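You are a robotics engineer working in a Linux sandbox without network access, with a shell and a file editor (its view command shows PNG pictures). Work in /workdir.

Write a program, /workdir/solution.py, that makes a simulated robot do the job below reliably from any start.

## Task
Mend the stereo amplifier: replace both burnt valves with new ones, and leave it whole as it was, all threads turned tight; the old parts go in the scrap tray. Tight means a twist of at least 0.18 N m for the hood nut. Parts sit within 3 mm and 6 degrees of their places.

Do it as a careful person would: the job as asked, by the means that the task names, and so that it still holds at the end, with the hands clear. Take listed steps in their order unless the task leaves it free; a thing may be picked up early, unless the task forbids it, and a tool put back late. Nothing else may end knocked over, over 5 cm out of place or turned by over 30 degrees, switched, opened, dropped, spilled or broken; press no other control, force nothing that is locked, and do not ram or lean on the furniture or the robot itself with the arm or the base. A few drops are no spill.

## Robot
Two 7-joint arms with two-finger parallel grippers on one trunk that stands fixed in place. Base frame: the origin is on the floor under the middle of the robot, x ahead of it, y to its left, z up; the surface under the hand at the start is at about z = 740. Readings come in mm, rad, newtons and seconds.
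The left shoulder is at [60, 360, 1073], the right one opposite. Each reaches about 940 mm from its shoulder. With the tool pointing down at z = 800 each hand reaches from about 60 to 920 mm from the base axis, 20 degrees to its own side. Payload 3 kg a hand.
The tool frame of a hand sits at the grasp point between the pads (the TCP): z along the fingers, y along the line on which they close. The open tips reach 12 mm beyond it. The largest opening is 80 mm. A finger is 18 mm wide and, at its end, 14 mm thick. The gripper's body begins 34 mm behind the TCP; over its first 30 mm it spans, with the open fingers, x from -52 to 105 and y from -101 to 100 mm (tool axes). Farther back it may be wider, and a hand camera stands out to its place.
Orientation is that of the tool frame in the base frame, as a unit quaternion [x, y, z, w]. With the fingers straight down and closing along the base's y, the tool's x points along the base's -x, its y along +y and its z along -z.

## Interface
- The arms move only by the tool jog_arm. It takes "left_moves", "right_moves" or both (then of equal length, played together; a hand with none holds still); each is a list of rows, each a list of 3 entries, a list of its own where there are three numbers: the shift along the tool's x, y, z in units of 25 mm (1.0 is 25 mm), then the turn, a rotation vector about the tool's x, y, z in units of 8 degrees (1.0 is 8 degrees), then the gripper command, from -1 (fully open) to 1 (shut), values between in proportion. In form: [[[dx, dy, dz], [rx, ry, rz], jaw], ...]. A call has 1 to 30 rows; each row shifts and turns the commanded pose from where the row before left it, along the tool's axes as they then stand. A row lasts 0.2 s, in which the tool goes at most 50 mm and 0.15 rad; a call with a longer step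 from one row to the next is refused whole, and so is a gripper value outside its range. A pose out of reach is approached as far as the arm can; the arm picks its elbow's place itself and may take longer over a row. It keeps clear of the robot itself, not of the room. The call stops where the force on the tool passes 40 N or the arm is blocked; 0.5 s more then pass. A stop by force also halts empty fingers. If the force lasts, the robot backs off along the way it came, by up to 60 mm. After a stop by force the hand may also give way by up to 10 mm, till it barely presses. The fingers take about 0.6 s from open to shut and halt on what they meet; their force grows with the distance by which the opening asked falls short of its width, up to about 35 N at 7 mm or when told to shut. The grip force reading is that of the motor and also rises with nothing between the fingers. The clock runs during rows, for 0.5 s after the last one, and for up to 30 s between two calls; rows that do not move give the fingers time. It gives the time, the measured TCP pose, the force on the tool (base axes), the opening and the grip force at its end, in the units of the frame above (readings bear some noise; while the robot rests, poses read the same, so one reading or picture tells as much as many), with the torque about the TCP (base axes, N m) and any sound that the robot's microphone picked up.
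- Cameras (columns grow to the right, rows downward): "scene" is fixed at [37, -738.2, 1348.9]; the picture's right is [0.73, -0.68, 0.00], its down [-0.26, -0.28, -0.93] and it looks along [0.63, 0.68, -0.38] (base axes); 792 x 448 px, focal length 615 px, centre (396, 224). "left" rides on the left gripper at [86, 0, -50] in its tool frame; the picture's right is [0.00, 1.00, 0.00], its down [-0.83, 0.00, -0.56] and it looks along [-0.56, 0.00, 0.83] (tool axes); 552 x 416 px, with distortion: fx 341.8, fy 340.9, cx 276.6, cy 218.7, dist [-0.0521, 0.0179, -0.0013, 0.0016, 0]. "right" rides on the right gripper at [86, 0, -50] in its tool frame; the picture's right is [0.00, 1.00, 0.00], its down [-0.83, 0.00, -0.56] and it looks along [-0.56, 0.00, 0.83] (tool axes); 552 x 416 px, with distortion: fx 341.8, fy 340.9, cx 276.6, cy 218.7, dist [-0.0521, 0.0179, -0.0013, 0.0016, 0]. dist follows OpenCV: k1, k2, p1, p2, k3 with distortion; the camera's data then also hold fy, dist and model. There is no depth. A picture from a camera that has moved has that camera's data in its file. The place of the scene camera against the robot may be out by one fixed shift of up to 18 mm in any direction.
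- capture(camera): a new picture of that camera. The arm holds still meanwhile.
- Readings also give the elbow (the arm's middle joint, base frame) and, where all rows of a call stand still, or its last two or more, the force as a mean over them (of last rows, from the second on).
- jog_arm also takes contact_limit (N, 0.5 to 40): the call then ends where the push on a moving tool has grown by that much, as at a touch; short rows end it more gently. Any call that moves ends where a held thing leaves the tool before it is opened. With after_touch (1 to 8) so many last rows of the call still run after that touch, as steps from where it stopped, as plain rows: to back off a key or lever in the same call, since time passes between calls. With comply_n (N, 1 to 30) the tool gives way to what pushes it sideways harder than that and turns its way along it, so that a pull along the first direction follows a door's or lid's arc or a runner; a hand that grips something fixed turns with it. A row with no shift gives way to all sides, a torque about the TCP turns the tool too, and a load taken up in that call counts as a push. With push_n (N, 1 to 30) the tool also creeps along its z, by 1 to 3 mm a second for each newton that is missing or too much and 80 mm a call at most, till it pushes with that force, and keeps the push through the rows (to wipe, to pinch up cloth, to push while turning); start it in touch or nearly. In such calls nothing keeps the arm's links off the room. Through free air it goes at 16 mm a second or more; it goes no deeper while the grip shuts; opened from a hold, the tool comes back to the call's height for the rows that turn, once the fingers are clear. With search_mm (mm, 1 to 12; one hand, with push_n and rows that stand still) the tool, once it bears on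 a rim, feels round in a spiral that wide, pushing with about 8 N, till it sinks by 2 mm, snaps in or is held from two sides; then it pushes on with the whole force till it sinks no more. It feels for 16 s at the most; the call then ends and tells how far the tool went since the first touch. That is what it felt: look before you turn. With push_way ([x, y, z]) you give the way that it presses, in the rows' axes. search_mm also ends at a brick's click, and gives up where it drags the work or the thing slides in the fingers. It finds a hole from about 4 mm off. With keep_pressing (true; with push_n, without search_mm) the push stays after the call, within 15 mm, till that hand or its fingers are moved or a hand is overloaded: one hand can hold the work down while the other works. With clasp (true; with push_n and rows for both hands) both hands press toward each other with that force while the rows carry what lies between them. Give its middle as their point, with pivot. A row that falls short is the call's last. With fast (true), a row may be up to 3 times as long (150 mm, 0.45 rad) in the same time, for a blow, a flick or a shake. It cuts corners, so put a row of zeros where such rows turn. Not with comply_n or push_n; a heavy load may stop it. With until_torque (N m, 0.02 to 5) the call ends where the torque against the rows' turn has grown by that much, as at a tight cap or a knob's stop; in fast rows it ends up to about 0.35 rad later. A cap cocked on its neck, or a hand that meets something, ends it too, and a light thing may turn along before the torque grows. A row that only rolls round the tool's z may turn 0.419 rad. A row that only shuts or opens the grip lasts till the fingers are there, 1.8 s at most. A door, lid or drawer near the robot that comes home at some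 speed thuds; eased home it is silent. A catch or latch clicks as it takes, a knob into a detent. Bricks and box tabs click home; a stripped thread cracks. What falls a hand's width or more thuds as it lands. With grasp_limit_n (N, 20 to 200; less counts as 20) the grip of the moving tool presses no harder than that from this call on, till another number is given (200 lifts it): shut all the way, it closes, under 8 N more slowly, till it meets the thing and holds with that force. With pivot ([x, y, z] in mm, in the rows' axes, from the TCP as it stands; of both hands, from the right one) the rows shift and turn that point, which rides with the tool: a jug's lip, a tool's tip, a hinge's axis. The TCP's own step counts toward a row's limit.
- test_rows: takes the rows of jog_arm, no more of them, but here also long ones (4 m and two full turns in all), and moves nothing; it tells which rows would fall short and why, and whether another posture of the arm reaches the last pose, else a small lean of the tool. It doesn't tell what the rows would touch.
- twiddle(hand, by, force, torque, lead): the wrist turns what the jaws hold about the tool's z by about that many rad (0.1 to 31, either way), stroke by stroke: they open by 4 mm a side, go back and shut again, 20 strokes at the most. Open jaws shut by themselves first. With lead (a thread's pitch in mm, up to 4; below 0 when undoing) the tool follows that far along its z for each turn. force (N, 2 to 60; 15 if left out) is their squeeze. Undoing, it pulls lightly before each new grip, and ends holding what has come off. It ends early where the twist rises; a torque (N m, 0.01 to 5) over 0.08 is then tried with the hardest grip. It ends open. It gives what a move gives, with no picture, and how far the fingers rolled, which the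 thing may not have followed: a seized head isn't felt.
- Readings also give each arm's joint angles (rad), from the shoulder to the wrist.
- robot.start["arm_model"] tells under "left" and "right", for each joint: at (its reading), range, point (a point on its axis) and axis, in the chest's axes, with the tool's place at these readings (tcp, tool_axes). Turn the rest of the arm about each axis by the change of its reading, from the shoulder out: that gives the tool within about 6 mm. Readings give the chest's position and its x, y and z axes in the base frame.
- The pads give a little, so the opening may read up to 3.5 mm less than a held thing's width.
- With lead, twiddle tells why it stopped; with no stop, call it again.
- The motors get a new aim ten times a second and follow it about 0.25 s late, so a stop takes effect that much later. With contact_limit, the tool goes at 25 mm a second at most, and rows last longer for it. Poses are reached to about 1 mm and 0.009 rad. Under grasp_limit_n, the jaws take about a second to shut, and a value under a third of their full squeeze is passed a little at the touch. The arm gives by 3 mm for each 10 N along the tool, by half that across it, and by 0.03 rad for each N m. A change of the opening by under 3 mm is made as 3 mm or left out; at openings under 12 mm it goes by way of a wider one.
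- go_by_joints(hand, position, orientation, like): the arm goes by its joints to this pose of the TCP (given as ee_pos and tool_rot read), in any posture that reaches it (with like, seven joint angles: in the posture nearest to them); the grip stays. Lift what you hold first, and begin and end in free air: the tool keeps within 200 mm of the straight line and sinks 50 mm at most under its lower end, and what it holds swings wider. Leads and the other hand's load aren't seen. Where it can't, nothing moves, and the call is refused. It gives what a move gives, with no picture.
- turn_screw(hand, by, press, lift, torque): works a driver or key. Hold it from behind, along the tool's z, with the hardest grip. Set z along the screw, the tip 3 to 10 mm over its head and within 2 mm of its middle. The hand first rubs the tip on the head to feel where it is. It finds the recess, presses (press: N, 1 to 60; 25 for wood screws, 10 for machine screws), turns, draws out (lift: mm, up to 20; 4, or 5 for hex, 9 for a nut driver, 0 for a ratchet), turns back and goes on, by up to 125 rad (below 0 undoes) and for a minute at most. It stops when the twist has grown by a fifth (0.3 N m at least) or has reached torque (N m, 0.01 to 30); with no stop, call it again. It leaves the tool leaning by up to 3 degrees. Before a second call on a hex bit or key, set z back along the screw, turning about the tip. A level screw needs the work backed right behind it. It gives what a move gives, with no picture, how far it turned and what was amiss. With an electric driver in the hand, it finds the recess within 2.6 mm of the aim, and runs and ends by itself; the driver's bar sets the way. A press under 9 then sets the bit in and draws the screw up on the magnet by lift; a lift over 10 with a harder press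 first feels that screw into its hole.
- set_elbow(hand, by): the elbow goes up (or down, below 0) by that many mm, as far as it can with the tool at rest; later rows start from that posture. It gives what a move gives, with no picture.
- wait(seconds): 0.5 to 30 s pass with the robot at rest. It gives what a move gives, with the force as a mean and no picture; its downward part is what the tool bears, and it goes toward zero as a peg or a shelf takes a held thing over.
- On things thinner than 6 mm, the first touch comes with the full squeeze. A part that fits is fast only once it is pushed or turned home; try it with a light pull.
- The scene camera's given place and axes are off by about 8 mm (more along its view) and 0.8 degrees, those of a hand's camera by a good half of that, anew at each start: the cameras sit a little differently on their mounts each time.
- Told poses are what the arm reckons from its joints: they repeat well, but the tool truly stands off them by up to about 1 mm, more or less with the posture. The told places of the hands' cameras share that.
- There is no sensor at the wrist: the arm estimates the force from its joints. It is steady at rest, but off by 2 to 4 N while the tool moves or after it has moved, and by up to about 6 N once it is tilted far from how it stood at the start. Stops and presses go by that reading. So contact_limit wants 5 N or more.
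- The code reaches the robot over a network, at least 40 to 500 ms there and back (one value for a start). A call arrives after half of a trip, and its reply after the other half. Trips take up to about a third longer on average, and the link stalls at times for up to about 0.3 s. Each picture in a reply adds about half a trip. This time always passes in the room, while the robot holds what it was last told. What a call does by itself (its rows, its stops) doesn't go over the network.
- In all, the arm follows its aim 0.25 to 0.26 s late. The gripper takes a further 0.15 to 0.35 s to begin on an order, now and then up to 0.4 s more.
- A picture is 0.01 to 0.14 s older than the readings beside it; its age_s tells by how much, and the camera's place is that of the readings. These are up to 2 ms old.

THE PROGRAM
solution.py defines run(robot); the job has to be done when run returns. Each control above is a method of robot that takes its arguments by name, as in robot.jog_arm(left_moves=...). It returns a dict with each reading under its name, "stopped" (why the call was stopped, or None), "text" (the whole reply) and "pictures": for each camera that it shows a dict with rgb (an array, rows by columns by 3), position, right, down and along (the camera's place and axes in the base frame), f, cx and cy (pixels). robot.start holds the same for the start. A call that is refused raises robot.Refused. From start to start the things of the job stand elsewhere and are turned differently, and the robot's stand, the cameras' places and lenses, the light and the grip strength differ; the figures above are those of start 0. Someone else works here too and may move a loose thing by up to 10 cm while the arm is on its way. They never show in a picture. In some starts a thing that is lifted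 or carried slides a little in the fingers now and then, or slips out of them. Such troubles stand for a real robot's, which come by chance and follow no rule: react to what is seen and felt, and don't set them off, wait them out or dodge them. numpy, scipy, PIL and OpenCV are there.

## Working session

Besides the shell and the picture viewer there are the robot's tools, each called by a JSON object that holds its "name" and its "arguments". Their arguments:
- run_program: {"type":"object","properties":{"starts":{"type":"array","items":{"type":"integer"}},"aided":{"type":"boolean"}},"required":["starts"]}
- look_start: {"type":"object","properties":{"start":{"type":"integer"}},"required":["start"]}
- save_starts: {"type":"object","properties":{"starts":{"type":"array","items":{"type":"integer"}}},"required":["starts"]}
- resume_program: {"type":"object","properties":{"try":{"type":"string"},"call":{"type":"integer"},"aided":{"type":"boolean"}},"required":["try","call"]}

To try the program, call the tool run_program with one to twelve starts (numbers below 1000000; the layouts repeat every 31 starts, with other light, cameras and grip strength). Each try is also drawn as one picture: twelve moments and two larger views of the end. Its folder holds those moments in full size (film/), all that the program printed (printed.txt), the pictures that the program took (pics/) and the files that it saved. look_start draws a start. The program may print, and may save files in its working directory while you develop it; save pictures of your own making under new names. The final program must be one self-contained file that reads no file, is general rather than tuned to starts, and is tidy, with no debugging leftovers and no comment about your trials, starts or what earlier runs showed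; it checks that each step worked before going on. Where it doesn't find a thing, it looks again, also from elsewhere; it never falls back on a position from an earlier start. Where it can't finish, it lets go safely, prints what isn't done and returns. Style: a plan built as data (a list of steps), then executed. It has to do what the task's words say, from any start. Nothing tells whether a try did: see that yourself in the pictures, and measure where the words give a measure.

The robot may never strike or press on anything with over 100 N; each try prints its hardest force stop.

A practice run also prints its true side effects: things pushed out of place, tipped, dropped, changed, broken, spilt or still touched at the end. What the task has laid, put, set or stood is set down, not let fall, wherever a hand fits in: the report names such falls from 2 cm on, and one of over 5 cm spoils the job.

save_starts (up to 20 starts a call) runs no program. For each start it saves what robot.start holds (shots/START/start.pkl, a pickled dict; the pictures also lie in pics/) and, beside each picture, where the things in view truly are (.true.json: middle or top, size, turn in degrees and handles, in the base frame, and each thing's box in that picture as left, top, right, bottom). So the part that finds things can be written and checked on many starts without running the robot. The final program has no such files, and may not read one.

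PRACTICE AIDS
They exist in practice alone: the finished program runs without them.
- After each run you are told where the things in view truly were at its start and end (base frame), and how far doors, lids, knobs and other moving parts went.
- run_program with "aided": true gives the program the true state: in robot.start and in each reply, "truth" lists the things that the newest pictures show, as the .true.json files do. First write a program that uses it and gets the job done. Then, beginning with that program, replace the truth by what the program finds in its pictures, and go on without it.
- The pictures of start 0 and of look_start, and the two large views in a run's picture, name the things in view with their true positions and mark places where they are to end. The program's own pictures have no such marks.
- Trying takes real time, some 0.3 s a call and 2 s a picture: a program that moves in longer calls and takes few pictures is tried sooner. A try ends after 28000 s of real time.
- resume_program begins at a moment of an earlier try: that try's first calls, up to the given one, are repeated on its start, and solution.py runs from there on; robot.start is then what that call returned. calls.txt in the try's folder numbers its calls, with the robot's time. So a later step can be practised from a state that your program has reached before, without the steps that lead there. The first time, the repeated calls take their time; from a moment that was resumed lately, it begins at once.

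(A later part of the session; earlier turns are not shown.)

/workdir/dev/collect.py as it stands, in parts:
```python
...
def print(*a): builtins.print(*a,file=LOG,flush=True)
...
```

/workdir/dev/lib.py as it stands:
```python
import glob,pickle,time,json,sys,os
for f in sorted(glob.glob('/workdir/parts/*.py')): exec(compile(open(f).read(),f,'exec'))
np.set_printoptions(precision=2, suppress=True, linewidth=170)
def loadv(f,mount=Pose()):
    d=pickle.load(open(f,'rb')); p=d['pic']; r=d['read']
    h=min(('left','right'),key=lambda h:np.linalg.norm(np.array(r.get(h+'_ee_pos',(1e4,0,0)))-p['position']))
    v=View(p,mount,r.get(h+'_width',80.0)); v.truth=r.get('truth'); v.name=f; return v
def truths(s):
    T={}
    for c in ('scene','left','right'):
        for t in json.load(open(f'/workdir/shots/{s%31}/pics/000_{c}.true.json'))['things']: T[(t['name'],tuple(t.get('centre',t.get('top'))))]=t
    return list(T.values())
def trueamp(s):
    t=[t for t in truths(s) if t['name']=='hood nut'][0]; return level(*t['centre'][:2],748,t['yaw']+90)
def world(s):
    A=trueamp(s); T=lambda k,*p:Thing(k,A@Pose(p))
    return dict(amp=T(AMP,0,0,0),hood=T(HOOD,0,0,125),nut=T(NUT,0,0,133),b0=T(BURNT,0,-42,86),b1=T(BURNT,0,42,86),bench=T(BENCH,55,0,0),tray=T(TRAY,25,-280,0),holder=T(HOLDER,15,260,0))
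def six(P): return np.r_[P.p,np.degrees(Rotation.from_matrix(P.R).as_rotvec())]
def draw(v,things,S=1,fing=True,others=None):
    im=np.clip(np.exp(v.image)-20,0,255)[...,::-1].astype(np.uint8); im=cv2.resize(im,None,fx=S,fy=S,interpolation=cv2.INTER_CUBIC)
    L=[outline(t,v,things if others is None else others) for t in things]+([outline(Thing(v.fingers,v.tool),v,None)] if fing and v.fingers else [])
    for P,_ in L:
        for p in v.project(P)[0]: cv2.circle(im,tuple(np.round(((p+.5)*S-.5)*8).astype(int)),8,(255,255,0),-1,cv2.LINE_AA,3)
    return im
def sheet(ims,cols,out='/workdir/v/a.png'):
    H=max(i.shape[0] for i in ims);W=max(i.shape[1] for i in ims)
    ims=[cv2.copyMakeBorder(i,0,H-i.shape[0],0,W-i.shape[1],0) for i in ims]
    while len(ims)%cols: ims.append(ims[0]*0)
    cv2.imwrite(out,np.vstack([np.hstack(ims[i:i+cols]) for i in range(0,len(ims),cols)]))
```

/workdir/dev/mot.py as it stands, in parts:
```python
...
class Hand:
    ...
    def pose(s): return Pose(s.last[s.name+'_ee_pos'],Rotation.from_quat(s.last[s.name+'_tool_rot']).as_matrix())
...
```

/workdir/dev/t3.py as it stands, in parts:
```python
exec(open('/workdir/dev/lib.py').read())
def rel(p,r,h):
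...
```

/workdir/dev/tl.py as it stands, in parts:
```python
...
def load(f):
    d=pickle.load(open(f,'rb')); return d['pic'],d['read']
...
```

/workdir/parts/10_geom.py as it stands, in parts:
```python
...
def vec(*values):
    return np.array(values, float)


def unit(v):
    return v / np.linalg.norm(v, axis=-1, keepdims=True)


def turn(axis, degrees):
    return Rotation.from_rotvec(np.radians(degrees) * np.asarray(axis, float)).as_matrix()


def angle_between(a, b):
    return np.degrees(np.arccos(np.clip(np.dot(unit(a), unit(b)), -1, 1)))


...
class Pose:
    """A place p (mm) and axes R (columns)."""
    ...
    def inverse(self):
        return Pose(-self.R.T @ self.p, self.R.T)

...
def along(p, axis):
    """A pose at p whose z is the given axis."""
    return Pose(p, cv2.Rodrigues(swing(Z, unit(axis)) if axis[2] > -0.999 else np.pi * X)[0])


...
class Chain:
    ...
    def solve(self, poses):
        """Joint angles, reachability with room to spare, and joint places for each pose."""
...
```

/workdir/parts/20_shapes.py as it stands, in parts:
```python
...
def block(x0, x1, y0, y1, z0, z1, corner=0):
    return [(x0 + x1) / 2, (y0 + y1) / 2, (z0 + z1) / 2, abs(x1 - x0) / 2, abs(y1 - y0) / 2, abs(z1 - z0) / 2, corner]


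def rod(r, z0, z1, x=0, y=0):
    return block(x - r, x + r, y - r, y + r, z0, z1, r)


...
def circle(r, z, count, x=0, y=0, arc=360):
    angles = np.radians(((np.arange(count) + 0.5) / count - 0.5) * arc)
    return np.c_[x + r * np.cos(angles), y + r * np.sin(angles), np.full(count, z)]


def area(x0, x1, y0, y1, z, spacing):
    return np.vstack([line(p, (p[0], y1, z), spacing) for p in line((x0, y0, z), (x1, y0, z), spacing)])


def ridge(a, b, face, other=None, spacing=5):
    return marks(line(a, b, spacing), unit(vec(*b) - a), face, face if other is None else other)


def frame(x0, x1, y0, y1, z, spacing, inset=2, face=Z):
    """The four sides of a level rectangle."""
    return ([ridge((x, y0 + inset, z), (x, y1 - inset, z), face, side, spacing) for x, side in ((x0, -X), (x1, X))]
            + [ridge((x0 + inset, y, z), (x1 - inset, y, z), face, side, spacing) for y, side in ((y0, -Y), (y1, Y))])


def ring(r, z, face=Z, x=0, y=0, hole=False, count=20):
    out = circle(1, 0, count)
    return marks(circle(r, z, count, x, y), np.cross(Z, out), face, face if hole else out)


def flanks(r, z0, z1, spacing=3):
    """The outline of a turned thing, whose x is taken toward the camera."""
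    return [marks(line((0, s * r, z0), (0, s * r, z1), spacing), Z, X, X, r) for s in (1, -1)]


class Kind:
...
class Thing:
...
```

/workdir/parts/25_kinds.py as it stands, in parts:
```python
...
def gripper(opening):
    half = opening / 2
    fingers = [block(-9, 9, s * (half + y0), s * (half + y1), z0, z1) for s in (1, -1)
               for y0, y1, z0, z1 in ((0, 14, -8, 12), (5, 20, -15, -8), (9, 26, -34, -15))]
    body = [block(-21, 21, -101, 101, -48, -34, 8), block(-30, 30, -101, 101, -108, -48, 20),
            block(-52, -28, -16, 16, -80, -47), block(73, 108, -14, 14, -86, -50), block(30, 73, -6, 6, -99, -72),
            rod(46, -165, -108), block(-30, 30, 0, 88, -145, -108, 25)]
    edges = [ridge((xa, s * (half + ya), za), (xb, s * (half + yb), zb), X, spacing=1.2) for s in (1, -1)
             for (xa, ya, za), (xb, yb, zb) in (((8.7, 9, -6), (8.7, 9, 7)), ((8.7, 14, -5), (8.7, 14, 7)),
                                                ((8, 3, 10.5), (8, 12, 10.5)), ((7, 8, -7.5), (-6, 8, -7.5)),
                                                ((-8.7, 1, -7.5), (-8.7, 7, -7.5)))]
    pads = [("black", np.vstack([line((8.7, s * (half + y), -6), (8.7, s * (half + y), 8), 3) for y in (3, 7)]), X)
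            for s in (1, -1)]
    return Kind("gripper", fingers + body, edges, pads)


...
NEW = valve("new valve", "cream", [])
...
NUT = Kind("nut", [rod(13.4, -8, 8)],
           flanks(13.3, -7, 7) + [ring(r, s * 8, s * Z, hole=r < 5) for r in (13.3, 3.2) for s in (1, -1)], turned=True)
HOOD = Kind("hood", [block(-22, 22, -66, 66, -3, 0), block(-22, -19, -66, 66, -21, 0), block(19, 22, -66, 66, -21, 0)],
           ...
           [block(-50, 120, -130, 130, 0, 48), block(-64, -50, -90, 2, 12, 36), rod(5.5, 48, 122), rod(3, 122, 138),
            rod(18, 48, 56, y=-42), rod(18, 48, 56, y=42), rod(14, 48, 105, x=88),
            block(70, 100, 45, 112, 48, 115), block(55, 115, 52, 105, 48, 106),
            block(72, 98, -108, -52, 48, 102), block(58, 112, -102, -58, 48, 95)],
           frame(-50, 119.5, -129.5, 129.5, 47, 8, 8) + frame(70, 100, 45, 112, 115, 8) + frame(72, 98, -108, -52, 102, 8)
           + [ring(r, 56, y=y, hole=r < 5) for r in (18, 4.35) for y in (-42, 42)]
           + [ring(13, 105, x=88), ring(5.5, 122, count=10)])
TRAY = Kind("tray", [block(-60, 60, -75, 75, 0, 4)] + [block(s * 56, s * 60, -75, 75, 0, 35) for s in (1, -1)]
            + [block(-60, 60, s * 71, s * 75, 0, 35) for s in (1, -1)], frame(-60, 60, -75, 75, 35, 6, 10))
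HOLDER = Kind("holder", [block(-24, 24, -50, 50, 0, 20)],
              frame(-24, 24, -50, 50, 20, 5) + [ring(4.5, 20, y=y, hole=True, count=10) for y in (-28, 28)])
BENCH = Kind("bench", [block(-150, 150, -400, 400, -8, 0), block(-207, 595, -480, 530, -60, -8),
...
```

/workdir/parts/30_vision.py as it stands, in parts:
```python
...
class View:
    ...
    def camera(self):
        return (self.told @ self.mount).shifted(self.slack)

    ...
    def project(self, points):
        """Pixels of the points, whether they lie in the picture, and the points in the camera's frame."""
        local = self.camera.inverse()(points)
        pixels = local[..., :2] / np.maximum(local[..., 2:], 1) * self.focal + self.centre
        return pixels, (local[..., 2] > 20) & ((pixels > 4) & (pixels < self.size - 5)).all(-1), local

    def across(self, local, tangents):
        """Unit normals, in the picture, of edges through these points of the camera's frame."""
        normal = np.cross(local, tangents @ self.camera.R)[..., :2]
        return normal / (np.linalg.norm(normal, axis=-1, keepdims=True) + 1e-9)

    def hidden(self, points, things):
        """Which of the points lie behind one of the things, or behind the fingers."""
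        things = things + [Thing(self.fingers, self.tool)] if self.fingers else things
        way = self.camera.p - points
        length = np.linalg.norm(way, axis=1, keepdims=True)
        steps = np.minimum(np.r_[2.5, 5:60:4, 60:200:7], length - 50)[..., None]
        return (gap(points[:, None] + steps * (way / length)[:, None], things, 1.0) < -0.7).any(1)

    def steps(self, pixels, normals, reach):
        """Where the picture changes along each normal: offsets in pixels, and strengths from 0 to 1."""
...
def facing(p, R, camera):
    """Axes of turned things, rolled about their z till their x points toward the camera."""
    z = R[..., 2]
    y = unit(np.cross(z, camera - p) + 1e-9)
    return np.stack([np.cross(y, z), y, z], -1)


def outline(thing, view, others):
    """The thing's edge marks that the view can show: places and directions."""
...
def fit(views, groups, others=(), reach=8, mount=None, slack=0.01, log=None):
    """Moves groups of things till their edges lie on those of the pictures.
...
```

```bash
cd /workdir; python - <<'EOF'
s=open('dev/lib.py').read()
s=s.replace("exec(compile(open(f).read(),f,'exec'))","exec(compile(open(f).read().replace('        self.low = (self.solids','        self.groups = list(edges); self.low = (self.solids'),f,'exec'))")
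s+='''
SETS=[(14,31,'r'),(14,31,'l'),(14,32,'r'),(14,32,'l'),(14,49,'r')]+[(15,s,h) for s in(39,45,60,58) for h in 'rl']
def views(r,s,h,mount=Pose()): return [loadv(f,mount) for f in sorted(glob.glob(f'/workdir/runs/{r:03d}_start{s}/{h}[0-9]*.pkl'),key=lambda f:(len(f),f))]
def calibrated():
    C=pickle.load(open('/workdir/v/cal.pkl','rb')); out={}
    for k in SETS:
        V=views(*k)
        for v,(p,R,sl) in zip(V,C[k]): v.mount=Pose(p,R); v.slack=sl
        out[k]=V
    return out
def groupfit(name,data,reach=8,ringy=True):
    """data: list of (view, thing, others); fits a displacement for each edge group"""
    n=len(data[0][1].kind.groups)
    for g in range(n):
        Js,Os,Ss=[],[],[]
        for v,t,others in data:
            E=t.kind.groups[g]; k=Kind('g',t.kind.solids,[E],turned=t.kind.turned)
            P,T=outline(Thing(k,t.pose),v,others)
            if not len(P): continue
            px,_,loc=v.project(P); N=v.across(loc,T); flat=N*v.focal/loc[:,2:]
            pull=np.c_[flat,-np.sum(flat*loc[:,:2],1)/loc[:,2]]@v.camera.R.T@t.pose.R
            L=t.pose.inverse()(P); c=np.zeros(3) if t.kind.turned else E[:,:3].mean(0); rad=unit((L-c)*(1,1,0)+1e-9)
            isring=np.ptp(E[:,3:6],axis=0).max()>0.5 or t.kind.turned
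            Js.append(np.c_[pull*((0,0,1) if t.kind.turned else 1),np.sum(pull*rad,1)*isring]); o,s=v.steps(px,N,reach); Os.append(o); Ss.append(s)
        if not Js: continue
        J,O,S=map(np.concatenate,(Js,Os,Ss)); x=np.zeros(4)
        for blur in np.geomspace(reach/2,.7,25):
            l=S*np.exp(-.5*((O-(J@x)[:,None])/blur)**2); w=l.sum(1)/(l.sum(1)+.25); tg=(l*O).sum(1)/(l.sum(1)+1e-9)
            H=J.T@(w[:,None]*J)+np.eye(4)*w.sum()*.003; x=np.linalg.solve(H,J.T@(w*tg))
        sup=(S*(abs(O-(J@x)[:,None])<1.2)).max(1).mean(); E=data[0][1].kind.groups[g]
        print(name,g,'at',E[:,:3].mean(0).round(1),'d',x,'n',len(J),'sup %.2f'%sup)
'''
open('dev/lib.py','w').write(s)
s=open('parts/30_vision.py').read()
s=s.replace("np.r_[2.5, 5:60:4, 60:200:7]","np.r_[2.5:90:2.4, 90:220:7]").replace("things, 1.0) < -0.7)","things, 1.0) < -0.3)")
open('parts/30_vision.py','w').write(s)
s=open('parts/25_kinds.py').read()
s=s.replace("((8, 3, 10.5), (8, 12, 10.5))","((8, 3, 9), (8, 12, 9))")
s=s.replace("rod(14, 48, 105, x=88)","rod(14, 48, 105, 87, -4)").replace("ring(13, 105, x=88)","ring(13, 105, x=87, y=-4)")
s=s.replace("frame(70, 100, 45, 112, 115, 8) + frame(72, 98, -108, -52, 102, 8)","frame(70, 98, 38, 112, 115, 8) + frame(72, 98, -106, -46, 102, 8)")
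open('parts/25_kinds.py','w').write(s)
EOF
cat > dev/t2.py <<'EOF'
exec(open('/workdir/dev/lib.py').read())
M={}; useF=len(sys.argv)>1
for k in SETS:
    W=world(k[1]); V=views(*k); F=[v.fingers for v in V]
    if not useF:
        for v in V: v.fingers=Kind('g',v.fingers.solids,[ridge((0,0,-900),(1,0,-900),X)])
    G=[([W[k] for k in('amp','hood','nut','bench','holder')],vec(.3,.3,.2,0,0,.03))]
    for reach in (20,10,4): r=fit(V,G,[W['b0'],W['b1'],W['tray']],reach=reach,mount=vec(6,6,6,.6,.6,.6),slack=.01 if reach>10 else .6)
    print(k,np.array(r).ravel(),six(V[0].mount),np.std([v.slack for v in V],0),np.mean([v.slack for v in V],0),W['amp'].pose.p-trueamp(k[1]).p)
    M[k]=[(v.mount.p,v.mount.R,v.slack-(W['amp'].pose.p-trueamp(k[1]).p)) for v in V]
pickle.dump(M,open('v/cal.pkl','wb'))
EOF
cat > dev/t4.py <<'EOF'
exec(open('/workdir/dev/lib.py').read())
C=calibrated()
for n in sys.argv[1:]:
    if n=='f': groupfit('finger',[(v,Thing(v.fingers,v.tool),None) for k,V in C.items() for v in V if k[0]==15],6); continue
    groupfit(n,[(v,W[n],list(W.values())) for k,V in C.items() for W in [world(k[1])] for v in V[::2]],8 if n in('amp','tray') else 3)
EOF
python dev/t2.py; python dev/t4.py f amp hood nut tray holder bench
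```

```text
(14, 31, 'r') [   0.84 2126.      0.      0.  ] [ 1.02  0.8  -3.39  0.1   0.72  0.62] [0.25 0.14 0.6 ] [ 0.04 -0.01  0.02] [-0.72 -0.03  0.21]
(14, 31, 'l') [   0.86 2385.      0.      0.  ] [-0.52 -4.06  3.42  0.1  -0.33 -0.19] [0.13 0.1  0.46] [ 0.03  0.01 -0.  ] [ 0.26 -1.21  0.22]
(14, 32, 'r') [   0.83 2063.      0.      0.  ] [ 0.68 -1.12 -7.94 -0.35 -0.02 -0.39] [0.13 0.1  0.59] [0.02 0.   0.  ] [-0.03  0.63 -0.19]
(14, 32, 'l') [   0.83 2450.      0.      0.  ] [ 3.06  3.95 -2.97 -0.3  -0.02 -0.16] [0.11 0.12 0.45] [ 0.   -0.02  0.  ] [-0.57 -1.13  0.48]
(14, 49, 'r') [   0.81 2534.      0.      0.  ] [-5.55 -5.18  0.68 -0.39 -0.17 -0.04] [0.25 0.18 0.46] [ 0.01 -0.02  0.  ] [ 0.82  0.2  -0.44]
(15, 39, 'r') [   0.76 3228.      0.      0.  ] [-4.8  -1.2   1.42 -0.48  0.15  0.43] [0.16 0.14 0.27] [ 0.03 -0.    0.02] [-0.57  0.65  0.33]
(15, 39, 'l') [   0.79 3482.      0.      0.  ] [-0.89  2.47 -0.11  0.    0.18 -0.15] [0.19 0.3  0.34] [ 0.02 -0.02  0.02] [-0.49  0.22  1.03]
(15, 45, 'r') [   0.73 3193.      0.      0.  ] [ 3.35 -4.8   3.62  0.02  0.4  -0.46] [0.17 0.12 0.25] [ 0.03 -0.    0.02] [0.26 0.19 0.34]
(15, 45, 'l') [   0.79 3492.      0.      0.  ] [-4.22 -1.27 -3.6  -0.71 -0.02 -0.  ] [0.17 0.38 0.36] [ 0.01  0.03 -0.  ] [-0.49  2.93  0.41]
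(15, 60, 'r') [   0.75 3213.      0.      0.  ] [ 2.21 -4.76 -0.96  0.25 -0.11  0.43] [0.21 0.11 0.35] [ 0.05 -0.01  0.03] [ 0.09 -0.22  0.33]
(15, 60, 'l') [   0.81 3527.      0.      0.  ] [ 0.01 -3.42 -4.36 -0.19 -0.04 -0.48] [0.18 0.16 0.42] [0.03 0.01 0.02] [1.64 1.3  0.5 ]
(15, 58, 'r') [   0.81 3043.      0.      0.  ] [ 1.89  3.24 -0.27  0.35 -0.41 -0.07] [0.35 0.19 0.21] [ 0.   -0.01  0.05] [0.32 0.11 0.21]
(15, 58, 'l') [   0.83 3473.      0.      0.  ] [ 1.11  5.71 -3.27 -0.34  0.56  0.26] [0.16 0.19 0.29] [0.03 0.01 0.01] [ 0.37 -0.7   0.17]
finger 0 at [ 8.7 49.   0.5] d [ 0.41  0.39 -0.01  0.  ] n 871 sup 0.90
finger 1 at [ 8.7 54.   1. ] d [ 0.71  0.16 -0.01  0.  ] n 800 sup 0.80
finger 2 at [ 8.  47.5  9. ] d [-1.43  0.    2.4   0.  ] n 640 sup 0.77
finger 3 at [ 0.5 48.  -7.5] d [ 0.   -0.04  1.36  0.  ] n 545 sup 0.56
finger 4 at [-8.7 44.  -7.5] d [ 0.68 -0.    1.28  0.  ] n 55 sup 0.64
finger 5 at [  8.7 -49.    0.5] d [ 0.2  -0.26 -0.    0.  ] n 880 sup 0.99
finger 6 at [  8.7 -54.    1. ] d [ 0.58 -0.01 -0.02  0.  ] n 800 sup 0.90
finger 7 at [  8.  -47.5   9. ] d [-0.87  0.    1.92  0.  ] n 640 sup 0.74
finger 8 at [  0.5 -48.   -7.5] d [0.   0.43 0.99 0.  ] n 553 sup 0.68
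finger 9 at [ -8.7 -44.   -7.5] d [ 0.67 -0.    1.26  0.  ] n 55 sup 0.39
amp 0 at [-50.  -0.  47.] d [-0.23 -0.01  0.07  0.  ] n 1400 sup 0.85
amp 1 at [119.5  -0.   47. ] d [-0.09  0.02  1.44  0.  ] n 451 sup 0.80
amp 2 at [  34.8 -129.5   47. ] d [-0.02  0.21  1.21  0.  ] n 777 sup 0.91
amp 3 at [ 34.8 129.5  47. ] d [-0.02 -0.11  1.11  0.  ] n 709 sup 0.77
amp 4 at [ 70.  75. 115.] d [ 1.73 -0.01 -4.33  0.  ] n 404 sup 0.97
amp 5 at [ 98.  75. 115.] d [-0.08 -0.03 -3.22  0.  ] n 382 sup 0.90
amp 6 at [ 84.  38. 115.] d [-0.    0.62 -3.28  0.  ] n 140 sup 0.97
amp 7 at [ 84. 112. 115.] d [-0.    0.2  -3.74  0.  ] n 77 sup 0.97
amp 8 at [ 72. -76. 102.] d [-0.04 -0.01 -3.7   0.  ] n 340 sup 0.97
amp 9 at [ 98. -76. 102.] d [ 0.52 -0.01 -2.74  0.  ] n 340 sup 0.93
amp 10 at [  85. -106.  102.] d [-0.    1.45 -2.6   0.  ] n 148 sup 0.93
amp 11 at [ 85. -46. 102.] d [ 0.02 -0.08 -3.8   0.  ] n 141 sup 0.92
amp 12 at [ -0. -42.  56.] d [ 1.35  0.39  0.8  -1.06] n 128 sup 0.84
amp 13 at [-0. 42. 56.] d [ 1.39 -0.37  1.06 -0.78] n 233 sup 0.82
amp 16 at [ 87.  -4. 105.] d [ 0.1   0.02 -4.7   0.02] n 930 sup 0.89
hood 0 at [-22.   0.   0.] d [-0.   -0.01 -0.08  0.  ] n 1496 sup 0.98
hood 1 at [22.  0.  0.] d [ 0.1  -0.    0.23  0.  ] n 1468 sup 0.99
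hood 2 at [  0. -66.   0.] d [-0.02  0.21  0.05  0.  ] n 470 sup 0.94
hood 3 at [ 0. 66.  0.] d [ 0.02  0.02 -0.22  0.  ] n 470 sup 0.99
hood 4 at [ -0. -42.   0.] d [ 0.06 -0.01 -0.29 -0.06] n 879 sup 0.98
hood 6 at [-0. 42.  0.] d [ 0.01 -0.03 -0.16 -0.09] n 925 sup 0.99
hood 7 at [ 22.   0. -21.] d [-0.14  0.    0.12  0.  ] n 21 sup 0.94
hood 8 at [-22.   0. -21.] d [0.06 0.02 0.34 0.  ] n 252 sup 0.78
nut 0 at [ 0.  13.3  0. ] d [ 0.    0.    0.   -0.14] n 182 sup 0.92
nut 1 at [  0.  -13.3   0. ] d [ 0.    0.    0.   -0.21] n 182 sup 0.94
nut 2 at [ 0. -0.  8.] d [ 0.    0.   -0.08 -0.13] n 940 sup 0.90
nut 3 at [ 0. -0. -8.] d [ 0.    0.   -0.05 -1.18] n 148 sup 0.42
nut 4 at [ 0. -0.  8.] d [ 0.    0.   -0.01 -0.01] n 940 sup 0.98
tray 0 at [-60.   0.  35.] d [2.89 0.   0.28 0.  ] n 271 sup 0.98
tray 1 at [60.  0. 35.] d [-2.82  0.01  0.46  0.  ] n 402 sup 0.93
tray 2 at [  0. -75.  35.] d [-0.01  2.93 -0.26  0.  ] n 165 sup 0.98
tray 3 at [ 0. 75. 35.] d [ 0.01 -1.98 -3.    0.  ] n 470 sup 0.93
holder 0 at [-24.   0.  20.] d [-0.15  0.02 -0.13  0.  ] n 447 sup 0.94
holder 1 at [24.  0. 20.] d [-0.1   0.01 -0.08  0.  ] n 532 sup 0.94
holder 2 at [  0. -50.  20.] d [ 0.    0.13 -0.14  0.  ] n 342 sup 0.95
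holder 3 at [ 0. 50. 20.] d [0.01 0.09 0.1  0.  ] n 130 sup 0.96
holder 4 at [  0. -28.  20.] d [-0.11  0.13  0.09 -0.18] n 366 sup 0.86
holder 5 at [ 0. 28. 20.] d [-0.09  0.17  0.05 -0.2 ] n 174 sup 0.96
bench 0 at [-150.    0.    0.] d [0.16 0.   0.27 0.  ] n 1464 sup 0.70
bench 1 at [150.   0.   0.] d [ 0.3  0.  -0.5  0. ] n 1657 sup 0.73
bench 2 at [  -0. -400.    0.] d [ 0.   -0.39 -0.6   0.  ] n 152 sup 0.76
bench 3 at [ -0. 400.   0.] d [-0.    0.02  0.05  0.  ] n 268 sup 0.74
```

```bash
cd /workdir; python - <<'EOF'
s=open('parts/25_kinds.py').read()
a=s.index("             for (xa, ya, za)"); b=s.index("    pads =")
s=s[:a]+'''             for (xa, ya, za), (xb, yb, zb) in (((9, 9.3, -5), (9, 9.3, 8)), ((9, 14.2, -4), (9, 14.2, 8)),
                                                ((7, 3, 11.2), (7, 12, 11.2)), ((7, 7.9, -6.1), (-6, 7.9, -6.1)),
                                                ((-9, 1, -5.8), (-9, 7, -5.8)))]
'''+s[b:]
a=s.index("            rod(18, 48, 56, y=-42)"); b=s.index("HOLDER =")
s=s[:a]+'''            rod(18, 48, 56, y=-42), rod(18, 48, 56, y=42), rod(15, 48, 101, 87, -4),
            block(72, 98, 38, 112, 48, 111), block(57, 113, 45, 105, 48, 104),
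            block(72, 98, -105, -46, 48, 99), block(59, 111, -98, -52, 48, 92)],
           frame(-50.2, 119.5, -129.3, 129.3, 47.7, 8, 8) + frame(72, 98, 38.5, 112, 111.3, 8)
           + frame(72, 98, -104.7, -46, 98.7, 8)
           + [ring(r, 56, y=y, hole=r < 5) for r in (18, 4.35) for y in (-42, 42)]
           + [ring(13, 100.3, x=87, y=-4), ring(5.5, 122, count=10)])
TRAY = Kind("tray", [block(-60, 60, -75, 75, 0, 4)] + [block(s * 57, s * 60, -75, 75, 0, 35) for s in (1, -1)]
            + [block(-60, 60, s * 72, s * 75, 0, 35) for s in (1, -1)], frame(-57, 57, -72, 72, 35.2, 6, 10))
'''+s[b:]
s=s.replace("flanks(13.3, -7, 7)","flanks(13.15, -7, 7)").replace("(13.3, 3.2)","(13.15, 3.2)").replace("ring(4.5, 20","ring(4.3, 20")
open('parts/25_kinds.py','w').write(s)
EOF
cat > dev/t5.py <<'EOF'
exec(open('/workdir/dev/lib.py').read())
C=calibrated(); out={}; ims=[]
for k,V in C.items():
    if (k[2]=='l')==(k[1]==49): continue
    V=V[-3:]; W=world(k[1]); L=[]
    for t in [t for t in truths(k[1]) if t['name']=='new valve']:
        best=[]
        for az in range(0,360,15):
            th=Thing(NEW,along(t['centre'],turn(Z,az)@turn(Y,t['tilt'])@Z)); r=fit(V,[([th],vec(1,1,1,4,4,0))],[],reach=4); best.append((r[0][0],az,th))
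            if t['tilt']==0: break
        sc,az,th=max(best,key=lambda b:b[0]); r=fit(V,[([th],vec(2,2,2,4,4,0))],list(W.values()),reach=3)
        print(k,t['centre'],t['tilt'],az,np.array(r[0]),th.pose.p-t['centre'],angle_between(th.pose.axis,Z).round(1)); L.append((th.pose.p,th.pose.R))
        px=V[1].project(th.pose.p)[0].astype(int); im=draw(V[1],[th],3,False); x,y=np.clip(px*3-150,0,(1356,948)); ims.append(im[y:y+300,x:x+300])
    out[k[1]]=L
pickle.dump(out,open('v/valves.pkl','wb')); sheet(ims,5)
groupfit('valve',[(v,Thing(NEW,Pose(*a)),[]) for k,V in C.items() if (k[2]=='l')!=(k[1]==49) for v in V[-3:] for a in out[k[1]]],3)
EOF
python dev/t2.py f; python dev/t4.py f; python dev/t5.py
```

```text
(14, 31, 'r') [   0.92 2124.      0.93  510.  ] [ 1.15  1.11 -3.17  0.08  0.66  0.67] [0.44 0.22 0.38] [-0.04  0.01 -0.02] [-0.59 -0.1   0.37]
(14, 31, 'l') [   0.92 2386.      0.96  464.  ] [-0.61 -4.14  3.46  0.06 -0.34 -0.27] [0.18 0.19 0.18] [-0.04  0.02 -0.05] [ 0.44 -1.27  0.32]
(14, 32, 'r') [   0.9  2075.      0.89  540.  ] [ 0.6  -0.97 -8.82 -0.38 -0.04 -0.39] [0.12 0.16 0.17] [-0.01  0.02 -0.1 ] [0.06 0.53 0.99]
(14, 32, 'l') [   0.89 2459.      0.88  720.  ] [ 3.08  4.11 -3.27 -0.3  -0.02 -0.19] [0.17 0.12 0.19] [-0.03 -0.01 -0.02] [-0.48 -1.12  0.88]
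(14, 49, 'r') [   0.88 2539.      0.93  540.  ] [-5.44 -5.28  0.25 -0.4  -0.2  -0.08] [0.21 0.19 0.14] [ 0.01 -0.01 -0.04] [0.83 0.12 0.14]
(15, 39, 'r') [   0.85 3245.      0.94  653.  ] [-4.84 -1.14  1.4  -0.47  0.13  0.49] [0.2  0.12 0.22] [ 0.02 -0.    0.01] [-0.53  0.61  0.4 ]
(15, 39, 'l') [   0.87 3482.      0.87  990.  ] [-1.18  2.68 -0.2   0.01  0.22 -0.2 ] [0.31 0.38 0.3 ] [-0.01 -0.01  0.03] [-0.38  0.19  1.16]
(15, 45, 'r') [   0.82 3191.      0.89  522.  ] [ 3.3  -4.87  3.86  0.02  0.38 -0.41] [0.13 0.16 0.21] [ 0.   -0.    0.06] [0.34 0.18 0.18]
(15, 45, 'l') [   0.88 3489.      0.95  880.  ] [-4.55 -1.26 -2.92 -0.66 -0.01  0.02] [0.25 0.49 0.26] [-0.03  0.05  0.16] [-0.38  2.83 -0.13]
(15, 60, 'r') [   0.84 3209.      0.9   531.  ] [ 2.25 -4.76 -0.73  0.25 -0.14  0.48] [0.17 0.09 0.23] [ 0.01 -0.01  0.06] [ 0.19 -0.22  0.24]
(15, 60, 'l') [   0.89 3524.      0.95  821.  ] [ 0.05 -3.26 -4.43 -0.18 -0.06 -0.47] [0.22 0.17 0.23] [0.03 0.01 0.02] [1.71 1.29 0.67]
(15, 58, 'r') [   0.88 3057.      0.89  810.  ] [ 1.73  3.67 -0.95  0.36 -0.4  -0.09] [0.35 0.31 0.18] [-0.    0.   -0.15] [0.39 0.06 0.76]
(15, 58, 'l') [   0.9  3480.      0.92  990.  ] [ 1.05  5.59 -3.3  -0.33  0.56  0.25] [0.19 0.18 0.19] [ 0.03  0.03 -0.  ] [ 0.39 -0.74  0.14]
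finger 0 at [ 9.  49.3  1.5] d [-0.11  0.05 -0.    0.  ] n 880 sup 1.00
finger 1 at [ 9.  54.2  2. ] d [ 0.23 -0.09 -0.    0.  ] n 800 sup 0.89
finger 2 at [ 7.  47.5 11.2] d [-1.25 -0.    0.86  0.  ] n 640 sup 0.91
finger 3 at [ 0.5 47.9 -6.1] d [0.   0.15 0.19 0.  ] n 627 sup 0.94
finger 4 at [-9.  44.  -5.8] d [-0.74 -0.    0.71  0.  ] n 155 sup 0.91
finger 5 at [  9.  -49.3   1.5] d [-0.19 -0.09  0.    0.  ] n 880 sup 1.00
finger 6 at [  9.  -54.2   2. ] d [ 0.24  0.09 -0.01  0.  ] n 800 sup 0.90
finger 7 at [  7.  -47.5  11.2] d [-0.67  0.    0.4   0.  ] n 640 sup 0.90
finger 8 at [  0.5 -47.9  -6.1] d [ 0.   -0.05  0.09  0.  ] n 620 sup 0.99
finger 9 at [ -9.  -44.   -5.8] d [-0.28  0.    0.5   0.  ] n 155 sup 0.97
(14, 31, 'l') [816.0, 355.0, 763.0] 92 90 [  0.81 179.  ] [-0.28 -0.06  0.29] 91.7
(14, 31, 'l') [847.0, 253.0, 763.0] 92 225 [  0.82 178.  ] [ 0.94 -0.62 -0.15] 93.0
(14, 32, 'l') [738.0, 219.0, 764.0] 92 75 [  0.8 182. ] [-0.17 -0.69  0.01] 91.3
(14, 32, 'l') [666.0, 72.0, 777.0] 59 270 [  0.78 174.  ] [-0.4   0.43  0.16] 61.7
(14, 49, 'r') [698.0, -148.0, 763.0] 92 15 [  0.65 182.  ] [-0.32 -1.07  1.28] 91.6
(14, 49, 'r') [639.0, -310.0, 763.0] 92 300 [  0.76 182.  ] [0.17 0.6  1.34] 91.5
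(15, 39, 'l') [714.0, 338.0, 764.0] 92 15 [  0.86 174.  ] [-0.45 -0.13 -0.75] 93.4
(15, 39, 'l') [719.0, 234.0, 798.0] 0 0 [ 0.86 70.  ] [-0.37  1.91  0.1 ] 7.6
(15, 45, 'l') [504.0, 289.0, 761.0] 105 180 [  0.82 192.  ] [ 0.2  -0.91  1.51] 104.3
(15, 45, 'l') [683.0, 254.0, 763.0] 92 255 [  0.81 182.  ] [ 0.17  0.23 -0.08] 91.5
(15, 60, 'l') [667.0, 383.0, 767.0] 98 45 [  0.8 192. ] [-0.13 -0.23 -0.85] 98.4
(15, 60, 'l') [567.0, 222.0, 764.0] 92 195 [  0.77 174.  ] [0.7  0.23 0.13] 92.6
(15, 58, 'l') [436.0, 384.0, 764.0] 92 120 [  0.84 188.  ] [ 0.24 -0.56  0.22] 91.4
(15, 58, 'l') [581.0, 217.0, 764.0] 92 210 [  0.77 174.  ] [-0.39 -0.05  0.09] 91.1
valve 0 at [  0.  16. -20.] d [ 0.    0.   -0.01  0.06] n 236 sup 0.99
valve 1 at [  0. -16. -20.] d [0.   0.   0.   0.02] n 236 sup 0.94
valve 2 at [  0.    4.  -36.5] d [ 0.    0.   -0.01 -0.19] n 164 sup 0.91
valve 3 at [  0.   -4.  -36.5] d [ 0.    0.   -0.01 -0.16] n 164 sup 0.90
valve 4 at [ 0. 14. 11.] d [0.   0.   0.   0.55] n 367 sup 0.39
valve 5 at [  0. -14.  11.] d [ 0.    0.   -0.    0.28] n 369 sup 0.56
valve 6 at [ -0.  -0. -30.] d [ 0.    0.    0.01 -0.1 ] n 518 sup 0.84
valve 7 at [ -0.  -0. -10.] d [ 0.    0.    0.21 -0.87] n 486 sup 0.92
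```

View /workdir/v/a.png

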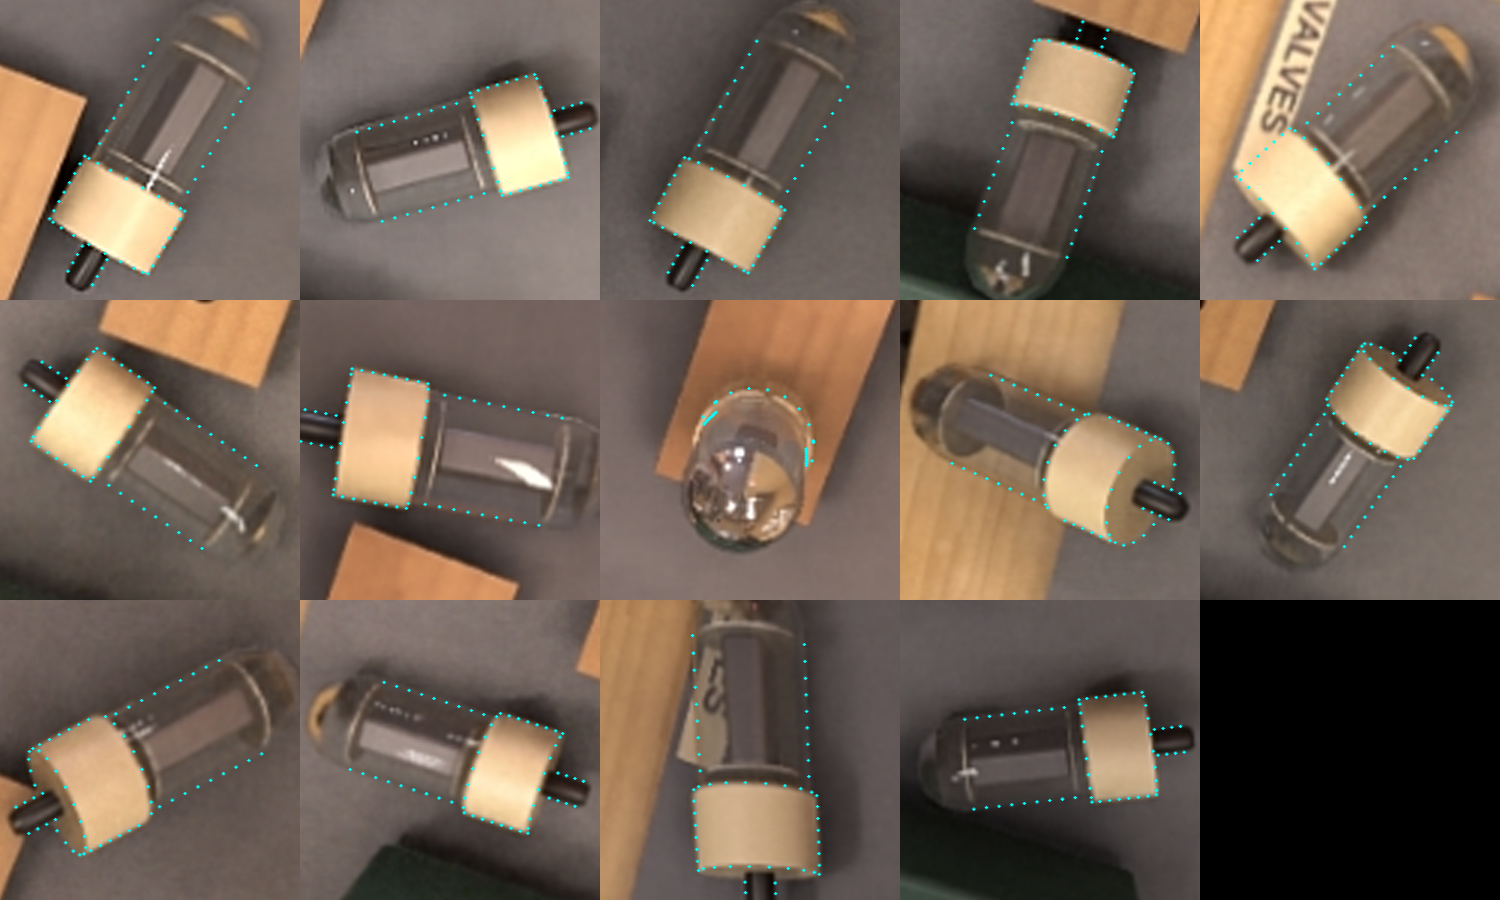

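```bash
cd /workdir; sed -i 's/((7, 3, 11.2), (7, 12, 11.2))/((6.1, 3, 11.8), (6.1, 12, 11.8))/; s/((-9, 1, -5.8), (-9, 7, -5.8))/((-9, 1, -5.4), (-9, 7, -5.4))/' parts/25_kinds.py; cat > dev/t6.py <<'EOF'
exec(open('/workdir/dev/lib.py').read())
C=calibrated(); VV=pickle.load(open('v/valves.pkl','rb'))
S={}
def samp(v,P,th):
    px,ok,_=v.project(P); ok&=~v.hidden(P,th); px=px[ok].round().astype(int); c=cv2.blur(v.image,(3,3))[px[:,1],px[:,0]]
    return np.c_[c[:,0]-c[:,1],c[:,2]-c[:,1],c[:,1]]
for k,V in C.items():
    W=world(k[1]); A=W['amp'].pose; N=[Thing(NEW,Pose(*a)) for a in VV[k[1]]]; th=list(W.values())+N; mats=[]
    for v in V:
        def front(t,r,z0,z1): return Pose(t.pose.p,facing(t.pose.p,t.pose.R,v.camera.p))(np.vstack([circle(r,z,5,arc=110) for z in(z0,z1)]))
        P=dict(mat=A(area(-70,195,-390,390,0,25)),green=A(area(-45,50,-120,120,48,15)),red=W['tray'].pose(area(-50,50,-65,65,4,20)),holder=W['holder'].pose(area(-20,20,-18,18,20,10)),
          table=A(np.vstack([area(-145,-105,-400,400,-8,30),area(220,300,-400,400,-8,30)])),black=A(area(76,94,45,105,111.3,10)),brass=A(circle(8,141,8)),brass_s=front(W['nut'],13.3,-4,4),steel=A(np.vstack([area(-20,20,y,y+6,125,6) for y in(-64,-24,18,58)])),
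          cream=np.vstack([front(t,16,-25,-15) for t in N]),spigot=np.vstack([front(t,4,-40,-34)[[2,7]] for t in N]),brown=np.vstack([front(W[b],16,-25,-15) for b in('b0','b1')]),
          glass=np.vstack([front(t,14,0,20)[[1,2,3,6,7,8]] for t in N]),sooty=np.vstack([front(W[b],14,-4,10) for b in('b0','b1')]),dome=np.vstack([W[b].pose(circle(6,44,6)) for b in('b0','b1')]))
        R={n:samp(v,p,th) for n,p in P.items()}; m=np.median(R['mat'],0); mats.append(m)
        for n,r in R.items(): S.setdefault(n,[]).append(np.c_[r,r-m])
    print(k,np.mean(mats,0),np.std(mats,0))
for n,r in S.items():
    r=np.vstack(r); q=np.percentile(r,[5,50,95],axis=0); print('%-8s'%n,len(r),'raw',q[1,:3],(q[2,:3]-q[0,:3])/3.3,'rel',q[1,3:],(q[2,3:]-q[0,3:])/3.3)
pickle.dump(S,open('v/col.pkl','wb'))
im=np.full((700,1500,3),255,np.uint8)
cols=dict(mat=(128,128,128),green=(0,160,0),red=(0,0,255),holder=(0,100,200),table=(0,220,255),black=(0,0,0),brass=(255,0,255),brass_s=(255,100,255),cream=(255,0,0),brown=(0,50,120),dome=(255,255,0),steel=(200,200,150))
for n,c in cols.items():
    r=np.vstack(S[n]); r=r[np.random.permutation(len(r))[:900]]
    for a,b,l in r[:,3:]:
        cv2.circle(im,(int(250+a*450),int(100-b*450)),1,c,-1); cv2.circle(im,(int(1300+b*450),int(300-l*220)),1,c,-1)
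cv2.imwrite('v/a.png',im)
EOF
python dev/t6.py
```

```text
(14, 31, 'r') [ 0.1  -0.05  4.9 ] [0.   0.   0.06]
(14, 31, 'l') [ 0.08 -0.03  4.91] [0.01 0.   0.08]
(14, 32, 'r') [ 0.06 -0.03  4.78] [0.   0.   0.08]
(14, 32, 'l') [ 0.07 -0.03  4.88] [0.   0.   0.08]
(14, 49, 'r') [ 0.1  -0.08  4.93] [0.01 0.   0.05]
(15, 39, 'r') [ 0.14 -0.06  4.66] [0.  0.  0.1]
(15, 39, 'l') [ 0.12 -0.05  4.9 ] [0.   0.   0.04]
(15, 45, 'r') [ 0.1  -0.09  4.78] [0.01 0.   0.07]
(15, 45, 'l') [ 0.08 -0.06  4.74] [0.01 0.   0.07]
(15, 60, 'r') [ 0.07 -0.04  4.93] [0.01 0.   0.09]
(15, 60, 'l') [ 0.1  -0.06  4.91] [0.01 0.   0.08]
(15, 58, 'r') [ 0.08 -0.01  4.75] [0.01 0.   0.14]
(15, 58, 'l') [ 0.08 -0.01  4.68] [0.   0.   0.08]
mat      8792 raw [ 0.09 -0.05  4.82] [0.03 0.03 0.22] rel [0. 0. 0.] [0.02 0.03 0.2 ]
green    5171 raw [-0.08 -0.15  4.64] [0.06 0.03 0.25] rel [-0.17 -0.1  -0.2 ] [0.06 0.02 0.25]
red      560 raw [ 0.92 -0.1   4.32] [0.31 0.03 0.29] rel [ 0.82 -0.05 -0.47] [0.31 0.03 0.25]
holder   667 raw [ 0.33 -0.39  5.01] [0.04 0.1  0.14] rel [ 0.23 -0.34  0.16] [0.04 0.1  0.1 ]
table    5033 raw [ 0.24 -0.37  5.15] [0.06 0.1  0.36] rel [ 0.16 -0.33  0.32] [0.05 0.1  0.36]
black    1069 raw [ 0.12 -0.06  4.54] [0.02 0.03 0.11] rel [ 0.03 -0.02 -0.29] [0.02 0.01 0.1 ]
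brass    712 raw [ 0.31 -0.73  5.02] [0.12 0.1  0.4 ] rel [ 0.22 -0.69  0.2 ] [0.12 0.1  0.35]
brass_s  890 raw [ 0.2  -0.28  4.78] [0.09 0.19 0.4 ] rel [ 0.11 -0.23 -0.  ] [0.08 0.19 0.4 ]
steel    2433 raw [ 0.1  -0.07  5.25] [0.04 0.03 0.25] rel [ 0.   -0.02  0.43] [0.04 0.02 0.22]
cream    1081 raw [ 0.15 -0.23  5.3 ] [0.05 0.04 0.26] rel [ 0.06 -0.19  0.48] [0.04 0.04 0.23]
spigot   142 raw [ 0.12 -0.08  4.33] [0.05 0.05 0.34] rel [ 0.03 -0.03 -0.49] [0.05 0.06 0.28]
brown    617 raw [ 0.35 -0.21  3.75] [0.09 0.04 0.33] rel [ 0.25 -0.16 -1.1 ] [0.09 0.04 0.35]
glass    640 raw [ 0.12 -0.07  4.64] [0.04 0.05 0.25] rel [ 0.03 -0.03 -0.18] [0.04 0.05 0.23]
sooty    330 raw [ 0.17 -0.2   3.58] [0.09 0.07 0.32] rel [ 0.07 -0.16 -1.29] [0.09 0.07 0.31]
dome     1067 raw [ 0.1  -0.09  5.35] [0.04 0.03 0.15] rel [ 0.02 -0.05  0.55] [0.03 0.02 0.16]
```

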